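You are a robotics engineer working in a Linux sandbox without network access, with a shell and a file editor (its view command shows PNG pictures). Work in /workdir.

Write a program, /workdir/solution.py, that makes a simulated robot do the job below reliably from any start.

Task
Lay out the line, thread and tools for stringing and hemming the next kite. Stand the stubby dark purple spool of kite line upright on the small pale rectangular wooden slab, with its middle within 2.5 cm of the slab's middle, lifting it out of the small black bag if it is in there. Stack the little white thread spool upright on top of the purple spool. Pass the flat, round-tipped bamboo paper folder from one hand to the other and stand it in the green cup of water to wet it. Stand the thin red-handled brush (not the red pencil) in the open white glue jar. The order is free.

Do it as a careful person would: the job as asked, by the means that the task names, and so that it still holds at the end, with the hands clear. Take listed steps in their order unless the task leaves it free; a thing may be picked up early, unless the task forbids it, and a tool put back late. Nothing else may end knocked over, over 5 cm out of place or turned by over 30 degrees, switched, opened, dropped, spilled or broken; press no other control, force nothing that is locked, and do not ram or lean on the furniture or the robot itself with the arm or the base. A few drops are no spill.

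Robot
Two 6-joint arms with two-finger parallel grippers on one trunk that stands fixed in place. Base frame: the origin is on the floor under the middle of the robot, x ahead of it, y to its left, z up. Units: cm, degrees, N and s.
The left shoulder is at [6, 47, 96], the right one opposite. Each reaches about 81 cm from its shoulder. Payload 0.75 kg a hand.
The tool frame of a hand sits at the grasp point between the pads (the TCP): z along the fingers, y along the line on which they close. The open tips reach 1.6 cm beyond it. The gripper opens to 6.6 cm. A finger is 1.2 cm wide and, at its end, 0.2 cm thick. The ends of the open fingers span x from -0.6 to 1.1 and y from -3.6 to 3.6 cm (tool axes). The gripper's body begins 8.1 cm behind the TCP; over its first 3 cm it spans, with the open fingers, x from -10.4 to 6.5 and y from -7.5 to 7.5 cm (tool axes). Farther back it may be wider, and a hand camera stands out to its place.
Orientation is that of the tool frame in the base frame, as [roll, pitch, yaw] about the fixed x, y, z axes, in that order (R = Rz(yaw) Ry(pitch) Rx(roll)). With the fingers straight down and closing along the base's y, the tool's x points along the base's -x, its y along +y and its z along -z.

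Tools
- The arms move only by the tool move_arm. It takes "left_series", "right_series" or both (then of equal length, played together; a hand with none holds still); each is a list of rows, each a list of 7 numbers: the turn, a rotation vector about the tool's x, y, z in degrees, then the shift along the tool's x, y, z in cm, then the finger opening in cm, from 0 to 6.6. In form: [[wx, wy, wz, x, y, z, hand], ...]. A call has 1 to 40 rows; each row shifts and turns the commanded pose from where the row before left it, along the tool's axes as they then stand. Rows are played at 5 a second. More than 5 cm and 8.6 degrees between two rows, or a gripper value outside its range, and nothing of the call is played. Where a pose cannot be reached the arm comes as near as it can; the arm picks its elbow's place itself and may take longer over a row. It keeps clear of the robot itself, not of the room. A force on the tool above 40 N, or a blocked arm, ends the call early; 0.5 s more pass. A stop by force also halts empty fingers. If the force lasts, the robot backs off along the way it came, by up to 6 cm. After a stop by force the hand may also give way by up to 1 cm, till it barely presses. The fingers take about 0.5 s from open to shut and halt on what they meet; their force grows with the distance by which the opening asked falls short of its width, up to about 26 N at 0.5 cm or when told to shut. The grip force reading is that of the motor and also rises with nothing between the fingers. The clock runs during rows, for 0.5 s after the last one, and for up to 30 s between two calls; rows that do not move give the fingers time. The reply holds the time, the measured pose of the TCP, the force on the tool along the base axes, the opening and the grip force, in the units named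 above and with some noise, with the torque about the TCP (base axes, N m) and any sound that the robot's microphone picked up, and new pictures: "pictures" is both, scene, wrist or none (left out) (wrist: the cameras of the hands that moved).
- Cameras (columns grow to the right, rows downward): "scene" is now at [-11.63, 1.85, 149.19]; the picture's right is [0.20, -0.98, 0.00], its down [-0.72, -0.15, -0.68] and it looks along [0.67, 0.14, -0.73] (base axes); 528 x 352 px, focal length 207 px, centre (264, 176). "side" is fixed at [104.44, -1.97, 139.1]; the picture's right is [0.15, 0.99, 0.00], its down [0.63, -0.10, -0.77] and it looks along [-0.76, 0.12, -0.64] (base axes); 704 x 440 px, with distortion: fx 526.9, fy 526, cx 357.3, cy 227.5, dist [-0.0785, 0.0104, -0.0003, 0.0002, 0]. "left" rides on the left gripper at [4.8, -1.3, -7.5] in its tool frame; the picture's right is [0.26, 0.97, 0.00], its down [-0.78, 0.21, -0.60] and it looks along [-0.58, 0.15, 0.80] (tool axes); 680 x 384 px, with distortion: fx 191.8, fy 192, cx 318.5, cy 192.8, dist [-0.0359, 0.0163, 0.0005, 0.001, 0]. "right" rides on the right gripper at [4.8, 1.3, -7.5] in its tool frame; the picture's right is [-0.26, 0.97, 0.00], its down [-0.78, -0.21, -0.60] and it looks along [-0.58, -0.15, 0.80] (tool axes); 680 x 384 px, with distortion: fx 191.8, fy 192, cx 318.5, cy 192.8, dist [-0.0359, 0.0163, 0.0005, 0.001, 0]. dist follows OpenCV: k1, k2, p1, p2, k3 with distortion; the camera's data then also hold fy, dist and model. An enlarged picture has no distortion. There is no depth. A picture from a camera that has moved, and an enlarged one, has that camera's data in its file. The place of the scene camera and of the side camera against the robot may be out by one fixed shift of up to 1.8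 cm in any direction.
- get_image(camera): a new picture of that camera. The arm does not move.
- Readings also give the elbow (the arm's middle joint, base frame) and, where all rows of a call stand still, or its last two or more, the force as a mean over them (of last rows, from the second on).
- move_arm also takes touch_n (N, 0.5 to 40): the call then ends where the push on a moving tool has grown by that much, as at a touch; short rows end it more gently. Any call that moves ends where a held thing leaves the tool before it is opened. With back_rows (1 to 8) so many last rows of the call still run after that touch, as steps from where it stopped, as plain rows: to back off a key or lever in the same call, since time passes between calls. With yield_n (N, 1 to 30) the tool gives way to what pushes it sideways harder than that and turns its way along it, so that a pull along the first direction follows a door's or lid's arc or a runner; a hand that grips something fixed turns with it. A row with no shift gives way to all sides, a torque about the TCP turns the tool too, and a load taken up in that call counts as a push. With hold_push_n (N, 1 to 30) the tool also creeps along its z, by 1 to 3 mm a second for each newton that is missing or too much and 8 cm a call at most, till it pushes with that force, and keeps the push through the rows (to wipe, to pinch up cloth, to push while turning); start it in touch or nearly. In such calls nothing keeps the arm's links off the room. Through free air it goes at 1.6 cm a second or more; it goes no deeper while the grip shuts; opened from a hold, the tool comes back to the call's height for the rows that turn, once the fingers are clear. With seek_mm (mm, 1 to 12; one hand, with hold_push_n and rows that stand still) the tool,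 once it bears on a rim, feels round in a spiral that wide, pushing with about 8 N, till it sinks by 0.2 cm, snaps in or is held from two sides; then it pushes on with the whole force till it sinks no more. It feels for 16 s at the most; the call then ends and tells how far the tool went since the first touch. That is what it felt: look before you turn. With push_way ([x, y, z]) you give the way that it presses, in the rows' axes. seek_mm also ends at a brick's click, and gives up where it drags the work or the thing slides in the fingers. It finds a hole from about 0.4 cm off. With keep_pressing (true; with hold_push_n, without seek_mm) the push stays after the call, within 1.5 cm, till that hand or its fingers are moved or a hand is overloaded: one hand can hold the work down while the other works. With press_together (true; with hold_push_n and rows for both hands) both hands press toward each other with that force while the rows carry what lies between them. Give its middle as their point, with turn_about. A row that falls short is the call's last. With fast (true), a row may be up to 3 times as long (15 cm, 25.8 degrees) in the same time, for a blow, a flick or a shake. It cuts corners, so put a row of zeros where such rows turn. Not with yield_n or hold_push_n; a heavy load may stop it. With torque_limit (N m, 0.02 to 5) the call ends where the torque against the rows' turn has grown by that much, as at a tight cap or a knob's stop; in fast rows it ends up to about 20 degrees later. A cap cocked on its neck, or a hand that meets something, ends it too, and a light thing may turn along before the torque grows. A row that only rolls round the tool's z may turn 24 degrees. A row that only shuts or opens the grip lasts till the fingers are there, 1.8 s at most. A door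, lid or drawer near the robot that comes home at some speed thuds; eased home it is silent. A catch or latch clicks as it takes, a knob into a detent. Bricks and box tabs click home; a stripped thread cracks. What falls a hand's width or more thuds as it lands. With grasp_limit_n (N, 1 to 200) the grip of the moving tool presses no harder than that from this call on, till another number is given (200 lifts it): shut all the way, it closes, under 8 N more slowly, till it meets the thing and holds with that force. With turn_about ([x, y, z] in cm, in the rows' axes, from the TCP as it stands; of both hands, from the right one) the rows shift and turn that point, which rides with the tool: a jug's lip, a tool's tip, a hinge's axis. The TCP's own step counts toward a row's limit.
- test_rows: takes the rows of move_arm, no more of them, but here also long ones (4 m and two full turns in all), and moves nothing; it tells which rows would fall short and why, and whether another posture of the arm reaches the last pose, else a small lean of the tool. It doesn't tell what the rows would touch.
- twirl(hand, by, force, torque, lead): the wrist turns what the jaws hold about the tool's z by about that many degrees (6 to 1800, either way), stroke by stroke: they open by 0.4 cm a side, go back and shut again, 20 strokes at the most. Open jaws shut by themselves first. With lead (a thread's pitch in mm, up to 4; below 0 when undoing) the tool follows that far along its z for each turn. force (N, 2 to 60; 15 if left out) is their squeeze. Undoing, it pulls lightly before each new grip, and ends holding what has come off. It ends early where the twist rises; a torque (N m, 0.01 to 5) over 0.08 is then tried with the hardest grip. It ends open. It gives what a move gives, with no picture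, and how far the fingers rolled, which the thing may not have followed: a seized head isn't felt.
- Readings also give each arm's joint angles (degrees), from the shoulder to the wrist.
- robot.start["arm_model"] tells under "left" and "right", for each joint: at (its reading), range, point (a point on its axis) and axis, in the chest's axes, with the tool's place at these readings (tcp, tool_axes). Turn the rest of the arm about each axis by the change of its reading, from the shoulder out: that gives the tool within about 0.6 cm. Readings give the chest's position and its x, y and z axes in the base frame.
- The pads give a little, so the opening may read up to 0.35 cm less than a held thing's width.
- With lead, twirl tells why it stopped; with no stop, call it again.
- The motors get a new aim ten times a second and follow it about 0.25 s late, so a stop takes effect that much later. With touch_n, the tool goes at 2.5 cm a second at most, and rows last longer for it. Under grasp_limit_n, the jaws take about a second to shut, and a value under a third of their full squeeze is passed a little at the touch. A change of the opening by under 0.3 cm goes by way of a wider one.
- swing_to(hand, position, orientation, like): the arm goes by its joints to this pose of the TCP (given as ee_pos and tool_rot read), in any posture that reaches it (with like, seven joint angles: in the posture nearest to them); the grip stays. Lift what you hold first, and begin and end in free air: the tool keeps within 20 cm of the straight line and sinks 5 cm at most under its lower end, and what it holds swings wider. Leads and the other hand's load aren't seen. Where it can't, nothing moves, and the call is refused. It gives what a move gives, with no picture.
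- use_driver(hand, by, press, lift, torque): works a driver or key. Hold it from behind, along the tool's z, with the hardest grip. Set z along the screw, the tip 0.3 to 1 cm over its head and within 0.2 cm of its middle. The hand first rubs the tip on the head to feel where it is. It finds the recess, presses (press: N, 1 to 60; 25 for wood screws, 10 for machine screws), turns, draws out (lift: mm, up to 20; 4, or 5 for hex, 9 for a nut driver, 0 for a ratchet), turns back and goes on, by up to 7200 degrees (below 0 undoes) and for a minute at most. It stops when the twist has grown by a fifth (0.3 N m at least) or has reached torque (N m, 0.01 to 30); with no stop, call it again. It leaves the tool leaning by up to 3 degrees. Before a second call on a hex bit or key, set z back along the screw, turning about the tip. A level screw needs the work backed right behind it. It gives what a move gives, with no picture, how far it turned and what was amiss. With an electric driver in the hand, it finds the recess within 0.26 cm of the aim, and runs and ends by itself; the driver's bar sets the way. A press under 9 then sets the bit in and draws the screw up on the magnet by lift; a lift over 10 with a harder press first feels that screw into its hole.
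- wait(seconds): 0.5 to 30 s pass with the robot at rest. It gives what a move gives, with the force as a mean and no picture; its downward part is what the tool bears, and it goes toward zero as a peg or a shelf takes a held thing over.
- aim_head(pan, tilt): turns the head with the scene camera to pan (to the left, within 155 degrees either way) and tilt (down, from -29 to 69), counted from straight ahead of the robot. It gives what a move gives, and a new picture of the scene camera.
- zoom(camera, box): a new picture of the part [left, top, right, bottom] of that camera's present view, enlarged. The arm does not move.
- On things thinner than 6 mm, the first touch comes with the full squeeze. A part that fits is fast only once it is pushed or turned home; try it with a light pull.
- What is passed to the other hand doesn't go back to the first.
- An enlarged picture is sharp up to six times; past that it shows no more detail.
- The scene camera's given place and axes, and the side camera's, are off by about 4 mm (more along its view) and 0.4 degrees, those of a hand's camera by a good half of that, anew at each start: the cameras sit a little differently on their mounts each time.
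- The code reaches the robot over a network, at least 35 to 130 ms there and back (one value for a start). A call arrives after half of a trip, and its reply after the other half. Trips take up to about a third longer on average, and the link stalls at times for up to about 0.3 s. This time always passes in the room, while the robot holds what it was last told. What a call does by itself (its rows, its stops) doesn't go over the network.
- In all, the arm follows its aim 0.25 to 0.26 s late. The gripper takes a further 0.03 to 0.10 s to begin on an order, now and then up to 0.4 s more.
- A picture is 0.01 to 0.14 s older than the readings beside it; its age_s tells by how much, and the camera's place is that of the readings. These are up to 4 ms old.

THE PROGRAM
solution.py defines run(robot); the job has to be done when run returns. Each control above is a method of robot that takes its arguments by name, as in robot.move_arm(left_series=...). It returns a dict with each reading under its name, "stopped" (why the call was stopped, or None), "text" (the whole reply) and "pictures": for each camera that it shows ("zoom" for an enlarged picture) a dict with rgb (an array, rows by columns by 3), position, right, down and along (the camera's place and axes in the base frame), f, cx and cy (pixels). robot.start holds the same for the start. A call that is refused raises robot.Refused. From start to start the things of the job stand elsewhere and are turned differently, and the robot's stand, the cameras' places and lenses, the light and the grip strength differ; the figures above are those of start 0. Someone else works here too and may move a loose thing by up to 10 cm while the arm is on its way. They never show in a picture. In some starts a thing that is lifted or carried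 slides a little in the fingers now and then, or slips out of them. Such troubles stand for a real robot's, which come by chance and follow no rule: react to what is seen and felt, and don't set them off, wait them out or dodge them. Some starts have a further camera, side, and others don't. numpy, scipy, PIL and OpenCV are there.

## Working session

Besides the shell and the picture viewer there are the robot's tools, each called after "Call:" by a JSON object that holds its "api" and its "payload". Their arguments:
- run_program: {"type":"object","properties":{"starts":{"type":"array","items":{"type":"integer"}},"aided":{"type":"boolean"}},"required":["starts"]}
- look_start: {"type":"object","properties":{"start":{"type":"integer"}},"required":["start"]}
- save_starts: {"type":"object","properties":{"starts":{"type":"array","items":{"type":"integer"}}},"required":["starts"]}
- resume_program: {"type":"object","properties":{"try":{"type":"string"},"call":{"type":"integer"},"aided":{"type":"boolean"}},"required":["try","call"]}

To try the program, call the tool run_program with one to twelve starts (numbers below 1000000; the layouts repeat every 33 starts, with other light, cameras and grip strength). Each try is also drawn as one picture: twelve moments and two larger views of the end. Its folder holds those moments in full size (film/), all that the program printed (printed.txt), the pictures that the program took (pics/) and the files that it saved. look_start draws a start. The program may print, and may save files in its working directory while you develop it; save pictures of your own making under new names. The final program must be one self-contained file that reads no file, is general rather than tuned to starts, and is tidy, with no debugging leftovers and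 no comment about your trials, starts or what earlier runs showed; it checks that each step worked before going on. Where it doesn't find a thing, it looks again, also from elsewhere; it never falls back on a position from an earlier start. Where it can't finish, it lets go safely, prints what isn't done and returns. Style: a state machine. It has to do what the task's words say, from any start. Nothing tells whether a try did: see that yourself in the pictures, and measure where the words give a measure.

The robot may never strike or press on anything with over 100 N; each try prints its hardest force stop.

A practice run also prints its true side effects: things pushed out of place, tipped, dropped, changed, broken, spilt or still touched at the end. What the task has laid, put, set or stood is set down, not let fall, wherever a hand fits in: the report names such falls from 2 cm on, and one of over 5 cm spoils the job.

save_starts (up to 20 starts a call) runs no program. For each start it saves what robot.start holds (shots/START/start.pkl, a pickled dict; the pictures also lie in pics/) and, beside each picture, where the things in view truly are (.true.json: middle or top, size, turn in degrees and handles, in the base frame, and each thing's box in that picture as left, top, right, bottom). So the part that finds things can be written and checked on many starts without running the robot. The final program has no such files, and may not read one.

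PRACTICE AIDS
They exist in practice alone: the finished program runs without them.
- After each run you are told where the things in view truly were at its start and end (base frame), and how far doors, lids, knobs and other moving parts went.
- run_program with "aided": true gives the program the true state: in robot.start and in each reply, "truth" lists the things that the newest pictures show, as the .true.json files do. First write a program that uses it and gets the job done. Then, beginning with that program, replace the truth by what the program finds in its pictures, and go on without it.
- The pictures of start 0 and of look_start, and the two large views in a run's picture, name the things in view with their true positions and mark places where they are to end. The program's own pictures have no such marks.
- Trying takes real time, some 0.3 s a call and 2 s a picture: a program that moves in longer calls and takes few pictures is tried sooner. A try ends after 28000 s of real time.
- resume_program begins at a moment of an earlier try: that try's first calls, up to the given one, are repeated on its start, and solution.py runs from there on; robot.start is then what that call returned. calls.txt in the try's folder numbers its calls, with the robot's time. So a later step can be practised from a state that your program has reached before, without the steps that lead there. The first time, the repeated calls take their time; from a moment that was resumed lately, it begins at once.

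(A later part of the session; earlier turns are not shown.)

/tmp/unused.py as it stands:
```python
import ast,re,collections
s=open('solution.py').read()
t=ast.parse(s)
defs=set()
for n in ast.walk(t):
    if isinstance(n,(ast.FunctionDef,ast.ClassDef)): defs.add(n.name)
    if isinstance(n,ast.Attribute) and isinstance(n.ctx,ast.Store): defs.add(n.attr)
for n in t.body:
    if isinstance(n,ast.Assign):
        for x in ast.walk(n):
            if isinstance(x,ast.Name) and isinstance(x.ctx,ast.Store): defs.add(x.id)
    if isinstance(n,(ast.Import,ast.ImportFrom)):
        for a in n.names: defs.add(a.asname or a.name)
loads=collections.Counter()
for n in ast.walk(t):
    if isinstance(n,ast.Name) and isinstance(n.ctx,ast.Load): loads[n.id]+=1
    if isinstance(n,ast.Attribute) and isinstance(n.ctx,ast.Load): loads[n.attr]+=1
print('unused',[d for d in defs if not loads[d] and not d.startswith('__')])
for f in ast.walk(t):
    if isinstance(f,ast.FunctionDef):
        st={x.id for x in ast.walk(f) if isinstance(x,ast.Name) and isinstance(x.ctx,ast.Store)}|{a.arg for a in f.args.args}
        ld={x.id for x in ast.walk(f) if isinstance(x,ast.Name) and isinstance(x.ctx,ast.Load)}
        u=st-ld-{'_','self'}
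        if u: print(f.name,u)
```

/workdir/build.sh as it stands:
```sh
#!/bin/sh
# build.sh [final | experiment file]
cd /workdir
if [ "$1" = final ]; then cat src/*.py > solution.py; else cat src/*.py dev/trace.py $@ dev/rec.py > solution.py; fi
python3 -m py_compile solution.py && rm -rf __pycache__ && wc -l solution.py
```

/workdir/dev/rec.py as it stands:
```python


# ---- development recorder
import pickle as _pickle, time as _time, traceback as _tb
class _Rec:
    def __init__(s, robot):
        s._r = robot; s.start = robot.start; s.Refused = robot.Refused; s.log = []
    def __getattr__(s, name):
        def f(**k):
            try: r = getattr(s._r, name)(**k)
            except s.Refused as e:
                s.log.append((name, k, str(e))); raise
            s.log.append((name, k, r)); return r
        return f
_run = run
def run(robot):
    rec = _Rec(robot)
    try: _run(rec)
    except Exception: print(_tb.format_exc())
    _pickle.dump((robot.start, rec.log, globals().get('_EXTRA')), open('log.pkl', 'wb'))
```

```bash
cd /workdir && cat src/40_rig.py && cat dev/quiet.py dev/exp_drop.py dev/sub.py
```

```text
# ---------------------------------------------------------------- the robot

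class Setback(Exception):
    """A step did not work out; the job looks afresh and tries again."""


def between(arm, start, end):
    """Poses on a straight line, turned as the joints would turn the tool on their own way."""
    a, b = arm.angles_for(start), arm.angles_for(end)
    count = int(max(length(end[:3, 3] - start[:3, 3]) / 1.5, np.abs(b - a).max() / (5 * DEG))) + 2
    share = np.linspace(0, 1, count)[1:, None]
    poses = arm.true_pose(a + share * (b - a))
    poses[:, :3, 3] = start[:3, 3] + share * (end[:3, 3] - start[:3, 3])
    return poses


def route(arm, stops):
    """The poses from where the hand is through all the stops."""
    stops = [arm.pose, *stops]
    return np.concatenate([between(arm, a, b) for a, b in zip(stops, stops[1:])])


class Rig:
    """Moves the arms and takes the pictures."""

    WORKPLACE = np.array([43.0, 5.0, TABLE])

    def __init__(self, robot):
        self.robot = robot
        self.arms = {side: Arm(robot.start, side) for side in SIDES}
        self.head = robot.start["pictures"]["scene"]
        self.head_error = np.zeros(3)
        self.table = None
        self.wood = {}

    def call(self, control, **arguments):
        try:
            reply = getattr(self.robot, control)(**arguments)
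        except self.robot.Refused as refusal:
            raise Setback(f"{control} was refused: {refusal}") from refusal
        if "left_ee_pos" in reply:
            for arm in self.arms.values():
                arm.read(reply)
        return reply

    def order(self, arm, command, control, **arguments):
        """Sends an arm to a joint command. If it falls short, its aim is no longer known."""
        known, arm.aim_known, arm.command = arm.aim_known, False, arm.angles
        reply = self.call(control, **arguments)
        if reply["stopped"] or "out of reach" in reply["text"]:
            arm.command = arm.angles
            raise Setback(f"the {arm.side} arm fell short: {reply['stopped'] or 'out of reach'}")
        arm.aim_known, arm.command = known, command

    def swing(self, arm, target):
        """Goes to a pose by an absolute order, after which the arm's aim is known."""
        angles = arm.angles_for(target)
        aim = arm.skeleton(angles)[2]
        turn = Rotation.from_matrix(aim[:3, :3]).as_euler("xyz", degrees=True)
        self.order(arm, angles, "swing_to", hand=arm.side, position=aim[:3, 3].tolist(), orientation=turn.tolist())
        arm.aim_known = True

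    def play(self, arm, commands, openings):
        """Plays joint commands as rows of move_arm."""
        for first in range(0, len(commands), 40):
            part = commands[first:first + 40]
            aims = arm.skeleton(np.vstack([arm.command, part]))[2]
            steps = inv(aims[:-1]) @ aims[1:]
            rows = np.c_[rotvec(steps[:, :3, :3]) / DEG, steps[:, :3, 3], openings[first:first + 40]]
            arm.jaws = rows[-1, 6]
            self.order(arm, part[-1], "move_arm", **{arm.side + "_series": rows.round(5).tolist()})

    def move(self, arm, stops, speed=18.0, opening=None, touching=False):
        """Moves smoothly through the stops, at up to about this many cm a second.

        The jaws take their new opening only once the hand is above the vessels, or at its highest.
        """
        path = np.concatenate([[arm.pose], route(arm, stops)])
        angles, steps = arm.angles_for(path), inv(path[:-1]) @ path[1:]
        turning = min(7.0, 1.5 + speed * 0.4) * DEG
        rows = np.max([length(steps[:, :3, 3]) / (speed / 5), length(rotvec(steps[:, :3, :3])) / turning,
                       np.abs(np.diff(angles, axis=0)).max(1) / (1.3 * turning)], 0)
        due = np.r_[0, np.cumsum(rows + 1e-6)]
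        count = np.arange(int(np.ceil(due[-1] + 1.8)))
        pace = np.minimum(1, np.minimum((count + 1) / 2, (count[::-1] + 0.7) / 3))
        times = np.r_[np.cumsum(pace) / pace.sum(), 1] * due[-1]
        wanted = np.stack([np.interp(times, due, joint) for joint in angles.T], 1)
        wanted = np.clip(wanted, arm.end_stops[0] + DEG, arm.end_stops[1] - DEG)
        before, openings = arm.angles, np.full(len(wanted), arm.jaws)
        if opening is not None:
            openings[np.minimum(arm.true_pose(wanted)[:, 2, 3], TABLE + 13).argmax():] = opening
        self.play(arm, arm.commands_along(wanted), openings)
        if arm.aim_known and not touching:
            arm.learn_friction(wanted[-1], arm.angles - before)

    def settle(self, arm, target, within=0.12):
        """Nudges the hand till it is on the target."""
        for _ in range(2):
            if within < length(arm.pose[:3, 3] - target[:3, 3]) < 1.2:
                self.move(arm, [target], speed=3)

    def grip(self, arm, *openings):
        """Sets the jaws to each opening in turn while the arm stands still."""
        self.play(arm, np.tile(arm.command, (len(openings), 1)), np.clip(openings, 0, OPEN))

    def map_table(self):
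        """Turns the head to the table and maps that; gives the view from which it did."""
        sight = self.WORKPLACE - self.head["position"]
        tilt = np.arctan2(-sight[2], length(sight[:2])) / DEG
        self.head = self.call("aim_head", pan=0.0, tilt=float(tilt))["pictures"]["scene"]
        view = self.scene_view()
        self.table = TableMap(view)
        return self.prepare(view, "scene")

    def lower_head(self, view, by):
        """Corrects the scene camera's height above the table, which sets the map's scale."""
        self.head_error = by * Z
        view.pose = shifted(view.pose, -by * Z)
        self.table = TableMap(view)

    def find_mount(self, arm):
        pictures = self.hand_picture(arm), self.robot.start["pictures"][arm.side]
        arm.camera = shifted(arm.camera, mount_error([View(picture, arm.camera) for picture in pictures]))

    def prepare(self, view, camera):
        """Marks what the robot hides in a view and finds the table's colour in it."""
        for arm in self.arms.values():
            parts = [apply(arm.pose, part) for part in hand_parts(arm.opening)]
            (elbow, wrist, _), girth = arm.skeleton(arm.angles), lattice(*[[-3.5, 3.5]] * 3)
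            parts += [np.vstack([elbow + girth, end + girth]) for end in (arm.shoulder, wrist)]
            if camera == "scene":
                parts.append(arm.plate([0, 1.2], [0, PLATE_FRONT - 0.5]))
            view.clear = view.without(parts[:4] if camera == arm.side else parts)
        if self.table:
            wood = self.table.colour_in(view)
            view.wood = self.wood[camera] = self.wood.get(camera, self.wood.get("scene")) if wood is None else wood
        return view

    def scene_view(self, point=WORKPLACE, tiles=2, focal=850):
        """An enlarged picture from the scene camera, put together from tiles x tiles zooms."""
        size = np.array(self.head["rgb"].shape[1::-1])
        span = np.round(size / np.gcd(*size) * np.ceil(np.gcd(*size) * self.head["f"] / focal))
        middle = View(self.head, camera_pose(self.head)).project(point + self.head_error)
        corner = np.clip(np.round(middle - span * tiles / 2), 0, size - span * tiles)

        def tile(column, row):
            low = corner + span * [column, row]
            return self.call("zoom", camera="scene", box=[int(v) for v in (*low, *(low + span))])["pictures"]["zoom"]

        grid = [[tile(column, row) for column in range(tiles)] for row in range(tiles)]
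        picture = dict(grid[0][0], rgb=stitch([stitch([t["rgb"] for t in row], 1) for row in grid], 0))
        return self.prepare(View(picture, shifted(camera_pose(picture), -self.head_error)), "scene")

    def hand_picture(self, arm):
        return self.call("get_image", camera=arm.side)["pictures"][arm.side]

    def hand_view(self, arm):
        """A picture from a hand's camera, by which the arm also learns where it really is."""
        view = self.prepare(View(self.hand_picture(arm), arm.pose @ arm.camera), arm.side)
        located = self.table.locate(view)
        if located:
            arm.learn(*located)
            view.pose = arm.pose @ arm.camera
        return view




def _fin(self, *a):
    if not _TRUE: return
    T = {k: _TRUE[v] for k, v in zip('slab cup jar purple white folder brush'.split(), _TN.values())}
    def rel(a, b): return '%s %s t%d' % (a, np.round(np.subtract(T[a]['centre'], T[b]['centre']), 1).tolist(), T[a]['tilt'])
    print('|'.join(rel(*p) for p in (('purple', 'slab'), ('white', 'purple'), ('folder', 'cup'), ('brush', 'jar'))[:len(self.steps)]),
          'bag', np.round(_TRUE['small open bag']['centre'] - _BAG0[0], 1).tolist(), 'tries', [s.tries for s in self.steps], self.bag_pushes)
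    try:
        self.rig.call('aim_head', pan=150.0, tilt=-25.0)
        for arm, s in zip(self.arms, (1, -1)):
            self.rig.swing(arm, pose(hand_turn(s * 40 * DEG, 70 * DEG), [42, s * 62, 116]))
            self.rig.swing(arm, pose(hand_turn(s * 80 * DEG, 100 * DEG), [20, s * 95, 125]))
    except Setback as e: _t(e)
_wrap(Worker, 'finish', None, _fin)

# lets the brush fall by a vessel, several times, to practise picking it up there
_i0, _place0 = Worker.__init__, Worker.place
def _i1(self, r):
    _i0(self, r); self.steps = self.steps[:1]; self.drops = 5
    self.dice = np.random.default_rng(int(r.start['left_ee_pos'][0] * 100))
def _place(self):
    if not self.drops: return _place0(self)
    self.drops -= 1; self.step.tries = 0; d = self.dice; B = self.bench; arm = self.arm
    v = (B.cup, B.jar)[d.integers(2)]; n = 60
    a = d.uniform(0, 6.28, n)
    place = v.top + level(a) * d.uniform(5, 8, (n, 1)); place[:, 2] = TABLE + 11.5
    poses = pose(lying(a + d.uniform(-1.2, 1.2, n) + np.pi * d.integers(2, size=n)) @ about(Z, np.pi * d.integers(2, size=n)), place)
    if self.drops % 2 == 0 and self.drops:
        poses = B.brush.sunk(v, about(Z, a) @ about(Y, d.uniform(48, 58, n) * DEG) @ about(Z, np.pi * d.integers(2, size=n)), np.zeros(n), 0)
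        poses = shifted(poses, 0.9 * Z - v.half[0] * level(a))
    spot = self.planner.placing(arm, B.brush, self.grip, Places(poses, np.zeros((n, 3)), d.uniform(0, 50, n)))
    if not spot: return _place0(self)
    self.go(arm, spot.pose @ inv(self.grip)); self.let_go(arm)
    t = _TRUE['glue brush']; print('drop', v.name, np.round(t['centre'], 1).tolist(), _N[0], end='; ')
    return State.SURVEY
Worker.__init__, Worker.place = _i1, _place
def sub(p,*pairs):
    p='/workdir/'+p;s=open(p).read()
    for a,b in pairs:
        if isinstance(a,tuple):
            assert s.count(a[0])==1,(p,a[0],s.count(a[0]))
            i=s.index(a[0]);j=s.index(a[1],i+1);s=s[:i]+b+s[j:]
        else:
            assert s.count(a)==1,(p,a,s.count(a))
            s=s.replace(a,b)
    open(p,'w').write(s)
```

```bash
cd /workdir && cat src/30_view.py; cat dev/tplan.py; ls; ls runs 2>/dev/null | tail
```

```text
# ---------------------------------------------------------------- pictures

# From red, green and blue to brightness, red over blue, and green over both.
OPPONENT = np.float32([[1 / 3, 1 / 3, 1 / 3], [1, 0, -1], [-0.5, 1, -0.5]]).T

# Colours as boxes (lowest, highest) of those three, in logarithms and counted from the table's.
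COLOURS = {
    "wood": ((-0.55, -0.24, -0.09), (0.55, 0.24, 0.09)),
    "plain wood": ((-0.6, -0.16, -0.035), (0.6, 0.16, 0.035)),
    "pale": ((0.1, -0.36, 0.01), (3, 0.3, 0.2)),
    "white": ((-0.25, -0.7, -0.045), (3, -0.22, 0.05)),
    "light": ((0.2, -0.75, -0.06), (3, 0.1, 0.2)),
    "green": ((-0.6, -3, 0.08), (3, -0.6, 1)),
    "red": ((-0.9, 0.15, -1), (1.4, 3, -0.1)),
    "purple": ((-1.6, -0.7, -0.6), (1.2, 0, -0.065)),
    "mauve": ((-1.4, -0.85, -0.6), (3, -0.1, -0.015)),
    "grey": ((-4, -0.8, -0.075), (0.35, -0.2, 0.05)),
    "black": ((-4, -0.7, -0.075), (-0.3, -0.12, 0.05)),
    "dark": ((-5, -1, -0.2), (-0.9, 0, 0.2)),
}
COLOUR_FADE = np.float32([0.25, 0.12, 0.04])
BURNT = 248  # pixel values above this have lost their colour


def blur(image, sigma):
    return cv2.GaussianBlur(image, (0, 0), sigma)


def sample(image, pixels, outside=0):
    """Values of an image at any array of (column, row) places."""
    flat = pixels.reshape(-1, 2).astype(np.float32)
    padded = np.pad(flat, ((0, 1024 - len(flat) % 1024), (0, 0))).reshape(-1, 1024, 2)
    values = cv2.remap(image, padded, None, cv2.INTER_LINEAR, borderValue=outside)
    return values.reshape(-1, *image.shape[2:])[:len(flat)].reshape(pixels.shape[:-1] + image.shape[2:])


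def disc(radius):
    return cv2.getStructuringElement(cv2.MORPH_ELLIPSE, (2 * round(radius) + 1,) * 2)


def erode(mask, radius):
    return cv2.erode(np.uint8(mask), disc(radius)) > 0


def dilate(mask, radius):
    return cv2.dilate(np.uint8(mask), disc(radius)) > 0


def likeness(colour, name):
    """From 0 to 1: how well colours, counted from the table's, fit a named one."""
    low, high = np.float32(COLOURS[name])
    depth = np.minimum(colour - low, high - colour) / COLOUR_FADE
    return np.clip(np.minimum(np.minimum(depth[..., 0], depth[..., 1]), depth[..., 2]) + 0.5, 0, 1)


def stitch(images, axis):
    """Joins neighbouring pictures, evening out their exposures at the seams."""
    whole = np.float32(images[0])
    for image in map(np.float32, images[1:]):
        gain = np.median((whole.take(-1, axis) + 1) / (image.take(0, axis) + 1), 0)
        whole = np.concatenate([whole, np.maximum(image * gain, image * (image > BURNT))], axis)
    return whole


def camera_pose(picture):
    axes = np.array([picture["right"], picture["down"], picture["along"]]).T
    return pose(Rotation.from_matrix(axes).as_matrix(), picture["position"])


class View:
    """A picture, the camera that took it, and the part of it that the robot leaves clear."""

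    def __init__(self, picture, camera):
        self.rgb, self.pose = picture["rgb"], camera
        self.focal = np.float32([picture["f"], picture.get("fy", picture["f"])])
        self.centre = np.float32([picture["cx"], picture["cy"]]) - 0.5
        self.distortion = picture.get("dist")
        self.clear = np.ones(self.rgb.shape[:2], np.float32)
        self.wood = None
        self.masks, self.softened = {}, {}

    @cached_property
    def colour(self):
        return blur(np.log(self.rgb.astype(np.float32) + 6) @ OPPONENT, 0.8)

    @cached_property
    def tone(self):
        """The picture on a scale on which light and dark edges count about alike."""
        return blur(np.sqrt(self.rgb.astype(np.float32)) @ OPPONENT * np.float32([1, 1.5, 2.5]), 0.8)

    @cached_property
    def sharp_edges(self):
        """Cosine and sine of twice each edge's direction, scaled by how plain the edge is."""
        gx, gy = [cv2.Scharr(self.tone, -1, dx, 1 - dx, scale=1 / 32) for dx in (1, 0)]
        xx, yy, xy = [product @ np.ones(3, np.float32) for product in (gx * gx, gy * gy, gx * gy)]
        return np.dstack([yy - xx, -2 * xy]) * (self.clear / (blur(xx + yy, 2) + 0.01))[..., None]

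    def edges(self, softness):
        """The edges, spread over about this many pixels."""
        softness = round(softness)
        if softness and softness not in self.softened:
            self.softened[softness] = blur(self.sharp_edges, softness) * float(np.hypot(1, softness / 1.3))
        return self.softened.get(softness, self.sharp_edges)

    def mask(self, name):
        if name not in self.masks:
            self.masks[name] = likeness(self.colour - self.wood, name)
            if name == "pale":  # strong light can burn it out to white
                self.masks[name] = np.maximum(self.masks[name], 0.7 * blur(np.float32(self.rgb[..., 1] > BURNT), 0.8))
        return self.masks[name]

    def project(self, points, camera=None):
        camera = np.float32(self.pose if camera is None else camera)
        x, y, depth = camera[:3, :3].T @ np.float32(points).reshape(-1, 3).T + inv(camera)[:3, 3:]
        depth = np.maximum(depth, 1e-3)
        x, y = np.clip(x / depth, -4, 4), np.clip(y / depth, -4, 4)
        if self.distortion is not None:
            k1, k2, p1, p2 = map(float, self.distortion[:4])
            r2 = x * x + y * y
            gain = 1 + k1 * r2 + k2 * r2 * r2 + 2 * p1 * y + 2 * p2 * x
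            x, y = x * gain + p2 * r2, y * gain + p1 * r2
        pixels = [value * focal + centre for value, focal, centre in zip((x, y), self.focal, self.centre)]
        return np.stack(pixels, -1).reshape(np.shape(points)[:-1] + (2,))

    def pixel_size(self, point):
        return float(length(point - self.pose[:3, 3]) / self.focal[0])

    def without(self, bodies):
        """The clear part of the picture, less what these convex bodies hide."""
        clear = self.clear.copy()
        for local in (apply(inv(self.pose), corners) for corners in bodies):
            if local[:, 2].max() > 1:
                pixels = local[:, :2] / np.maximum(local[:, 2:], 0.3) * self.focal + self.centre
                hull = cv2.convexHull(np.int32(pixels))
                cv2.polylines(cv2.fillConvexPoly(clear, hull, 0), [hull], True, 0, 5)
        return clear


def mount_error(views):
    """How far a hand's camera sits off its given place, from the outline of the open fingers.

    The views are posed in the tool frame.
    """
    points, tangents = [], []
    for mirror in ([1, 1, 1], [1, -1, 1]):
        front, back = np.array([0.9, 3.3, 1.58]), np.array([-0.13, 3.3, 1.58])
        for start, run, count in ((front, back - front, 10), (back, [-0.65, 0, -4], 20),
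                                  (front - 0.03 * Y, [0.465, 1.83, -3], 20)):
            points.append((start + np.outer(np.linspace(0.08, 0.92, count), run)) * mirror)
            tangents.append(np.tile(unit(np.multiply(run, mirror)), (count, 1)))
    points, tangents = np.vstack(points), np.vstack(tangents)
    along = views[0].project(points + 0.05 * tangents) - views[0].project(points)
    across = unit(along[:, ::-1] * [1, -1])

    def contrast(errors, gap):
        pixels = views[0].project(points - errors[:, None])
        steps = [sample(v.tone, pixels + gap * across) - sample(v.tone, pixels - gap * across) for v in views]
        return np.sqrt(length(np.array(steps))).mean((0, 2))

    rough = climb(lambda e: contrast(e, 2.5), [0.22, 0.18, 0.3], rounds=2, tries=1500)
    return rough + climb(lambda e: contrast(rough + e, 1), [0.05, 0.05, 0.1], rounds=7)


class TableMap:
    """The table top's extent and wood grain, against which the hands' cameras are located."""

    CORNER, SIZE = np.array([14.0, -50.0]), np.array([68.0, 112.0])
    CELL = 0.4
    LEVELS = ((CELL, 0.4, 1.6), (CELL / 2, 0.18, 0.9))  # cell, finest and coarsest grain

    def __init__(self, view):
        self.layers = []
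        for stage, (cell, _, _) in enumerate(self.LEVELS):
            xs, ys = [np.arange(low, low + size, cell) for low, size in zip(self.CORNER, self.SIZE)]
            points = np.float32(lattice(xs, ys, [TABLE])).reshape(len(xs), len(ys), 3)
            pixels = view.project(points)
            colour = sample(blur(view.colour, cell * 5), pixels)
            middle = (np.abs(points[..., :2] - self.CORNER - self.SIZE / 2) < self.SIZE / 4).all(-1)
            loose, plain = [likeness(colour - np.median(colour[middle], 0), name) * sample(view.clear, pixels) > 0.5
                            for name in ("wood", "plain wood")]
            patches = ndimage.label(erode(plain, 0.8 / cell))[0]
            large = dilate((patches > 0) & (np.bincount(patches.ravel())[patches] * cell ** 2 > 40), 0.8 / cell)
            wood = erode(loose, 0.6 / cell) & large
            self.layers.append((points, self.grain(colour, wood, stage), wood))
            if stage == 0:
                outline = cv2.boxPoints(cv2.minAreaRect(np.int32(np.argwhere(large)[:, ::-1])))
                shown = cv2.fillConvexPoly(np.zeros(wood.shape, np.uint8), np.int32(outline), 1)
                self.top = ndimage.maximum_filter(shown, (17, 3)) > 0  # it runs on under the robot's plate
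                self.points, self.bare, self.roomy = points, points[wood], points[erode(large, 3.5 / cell)]

    def colour_in(self, view):
        """The table's colour in a view; None if it shows too little of it."""
        pixels = view.project(self.bare)
        colours = sample(view.colour, pixels)[sample(view.clear, pixels) > 0.99]
        colours = colours[colours[:, 1] > 0.15]
        return np.median(colours, 0) if len(colours) > 80 else None

    def grain(self, colour, wood, stage):
        cell, fine, coarse = self.LEVELS[stage]
        weight = np.float32(wood)

        def smooth(image, size):
            return blur(image * weight, size / cell) / (blur(weight, size / cell) + 1e-4)

        band = smooth(colour[..., 0], fine) - smooth(colour[..., 0], coarse)
        return band / np.sqrt(smooth(band * band, 1.5 * coarse) + 0.015 ** 2) * weight

    def window(self, camera, stage):
        """The part of the map that a hand's camera sees in useful detail."""
        cell, radius = self.LEVELS[stage][0], min(40, 10 + 1.5 * (camera[2, 3] - TABLE))
        middle = np.clip(camera[:2, 3] + camera[:2, 2] * radius * 0.5 - self.CORNER, 0, self.SIZE)
        low, high = np.int32(np.maximum(middle - radius, 0) / cell), np.int32((middle + radius) / cell)
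        return [layer[low[0]:high[0], low[1]:high[1]] for layer in self.layers[stage]]

    def rectify(self, view, camera, points, stage):
        """The grain that a view shows at these table points, where it does, and how sharply."""
        cell, pixels = self.LEVELS[stage][0], view.project(points, camera)
        rays = points - np.float32(camera[:3, 3])
        footprint = (rays * rays).sum(-1) / np.abs(rays[..., 2]) / view.focal[0]
        colour = sample(view.colour, pixels)
        wood = likeness(blur(colour, 0.8) - view.wood, "wood") * sample(view.clear, pixels) > 0.5
        wood = erode(wood & (footprint < 0.7), 0.4 / cell)
        return self.grain(colour, wood, stage), wood, rays, 1 / (1 + (footprint / 0.3) ** 2)

    def search(self, view, turns, reach):
        """The likeliest camera poses among these turns, each shifted to where it fits best."""
        cell, camera = self.CELL, view.pose
        points, known, _ = self.window(camera, 0)
        seen, _, rays, weight = self.rectify(view, camera, points, 0)
        seen, pad, size = np.float32(seen * weight), int(reach / cell), seen.shape[::-1]
        known = np.pad(known, pad)
        marks = np.float32([[0.3, 0.3], [0.7, 0.3], [0.7, 0.7], [0.3, 0.7]]) * np.float32(size)
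        sights = rays[0, 0] + np.c_[marks[:, ::-1] * cell, np.zeros(4)]
        found = []
        for turn in rot(turns):
            turned = sights @ turn.T
            landed = (turned * (sights[:, 2:] / turned[:, 2:]) - rays[0, 0])[:, 1::-1] / cell
            warped = cv2.warpPerspective(seen, cv2.getPerspectiveTransform(marks, np.float32(landed)), size)
            match = cv2.matchTemplate(known, warped, cv2.TM_CCORR) / (np.linalg.norm(warped) + 1e-6)
            shift = (np.array(np.unravel_index(match.argmax(), match.shape)) - pad) * cell
            found.append((match.max(), pose(turn @ camera[:3, :3], camera[:3, 3] + np.r_[shift, 0])))
        return [camera for _, camera in sorted(found, key=lambda entry: -entry[0])[:4]]

    def align(self, view, camera, stage):
        """Gauss-Newton fit of a camera's pose. Gives the correlation, pose and covariance."""
        cell = self.LEVELS[stage][0]
        points, known, mapped = self.window(camera, stage)
        for _ in range(20):
            seen, wood, rays, weight = self.rectify(view, camera, points, stage)
            use = erode(wood & mapped, 1)
            if weight[use].sum() * cell ** 2 < 25:
                return 0, camera, None
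            gx, gy = [slope[use] for slope in np.gradient((seen + known) / 2, cell)]
            a, b, rays, weight = seen[use], known[use], rays[use], weight[use]
            pull = np.stack([gx, gy, -(gx * rays[:, 0] + gy * rays[:, 1]) / rays[:, 2]], 1)
            slope, trust = np.float64(np.hstack([pull, np.cross(rays, pull)])), weight / (1 + (a - b) ** 2)
            normal = slope.T @ (slope * trust[:, None]) + np.diag([5] * 3 + [2000] * 3)
            step = 1.4 * np.linalg.solve(normal, slope.T @ (trust * (a - b)))
            camera = pose(rot(step[3:]) @ camera[:3, :3], camera[:3, 3] + step[:3])
            if length(step[:3]) + 20 * length(step[3:]) < 0.08 * cell:
                break
        match = (weight * a * b).sum() / np.sqrt((weight * a * a).sum() * (weight * b * b).sum())
        return match, camera, inv(normal) * 1.5 * max(0.1, 1 - match) / cell ** 2

    def locate(self, view):
        """The true pose of a hand's camera and its covariance; None where the grain won't tell."""
        steps = np.arange(-6, 7, 3) * DEG
        for turns, reach in ((np.zeros((1, 3)), 2), (lattice(steps, steps, np.arange(-9, 10, 3) * DEG), 5)):
            for guess in self.search(view, turns, reach):
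                match, camera, _ = self.align(view, guess, 0)
                if match > 0.55:
                    match, camera, covariance = self.align(view, camera, 1)
                    if match > 0.5:
                        return camera, covariance
        return None


exec(open('/workdir/dev/lib.py').read())
from summ import truth
def setup(s):
    start=pickle.load(open(f'/workdir/shots/{s}/start.pkl','rb'));T=truth(s);W=Worker(Fake(start,[]));B=W.bench
    for n,th in zip(['slab','cup','jar','purple','white','folder','brush'],B.things):
        t=T.get(TN[n])
        if not t: continue
        y=t['yaw']*DEG;th.seen=True
        th.pose=pose(lying(y+np.pi) if th.is_stick or t['tilt']>45 else about(Z,y),t['centre'])
    if 'small open bag' in T: B.bag=np.r_[T['small open bag']['centre'][:2],TABLE]
    class Tb:pass
    x0=min(th.place[0] for th in B.things if th.seen)-5
    W.rig.table=Tb();W.rig.table.roomy=lattice(np.arange(x0+3,x0+35,.4),np.arange(-22,55,.4),[TABLE])
    return W
def ht(P): return 't%2.0f'%(np.arccos(-P[2,2])/DEG*np.sign(-P[2,0]+1e-6))
if __name__=='__main__':
  for s in range(33):
    W=setup(s);o=[];t=time.time()
    for st in W.steps:
        if not(st.thing.seen and st.target.seen): o.append('?');continue
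        g,arm,c=min(W.direct_options(st),key=lambda o:o[0].cost)
        if not g: o.append(st.thing.name[:3]+' NONE');continue
        grip=inv(g.pose)@st.thing.pose
        if c is State.HAND_OVER: arm=W.other(arm);grip=inv(Planner.END_GRIPS[0])
        p=W.planner.placing(arm,st.thing,grip,W.planner.goals(st.thing,st.target))
        o.append('%s %s %.1f %s>%s'%(st.thing.name[:3],arm.side[0],g.cost,ht(g.pose),ht(p.pose@inv(grip)) if p else 'NONE'));st.thing.pose=p.pose
    print(s,'%.0fs'%(time.time()-t),' | '.join(o))
build.sh
dev
keep
pics
runs
shots
solution.py
src
start0
028_start401
028_start405
028_start406
029_start396
029_start398
029_start399
029_start400
029_start401
029_start402
029_start406
```

```bash
cd /workdir && ./build.sh final && awk 'length>120' solution.py; python /tmp/unused.py 2>&1 | tail -20; grep -n -i -E "truth|open\(|pickle|trial|start [0-9]|TODO|debug" solution.py | head; rm -rf keep/src_030; cp -r src keep/src_030; cp solution.py keep/final_030.py; md5sum solution.py
```

```text
1712 solution.py
unused ['pick', 'hand_over', 'choose', 'return_bag', 'unbag', 'unsnag', 'recover']
117:        trial = best + dice.normal(size=(tries, len(best))) * spread
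118:        trial[0] = best
119:        best, spread = trial[np.argmax(score(trial))], spread * 0.55
805:        trials, guesses = [], []
808:            trials += [(scores[i], poses[i]) for i in np.argsort(-scores)[:60]]
809:        for _, trial in sorted(trials, key=lambda entry: -entry[0])[:800]:
810:            apart = [length((trial - guess)[:3, 2:].T) @ [1, 1 if len(guesses) < 4 else 0.2] for guess in guesses]
812:                guesses.append(trial)
7c1f292f4ca2b3c82b0a92de3b9e7823  solution.py
```

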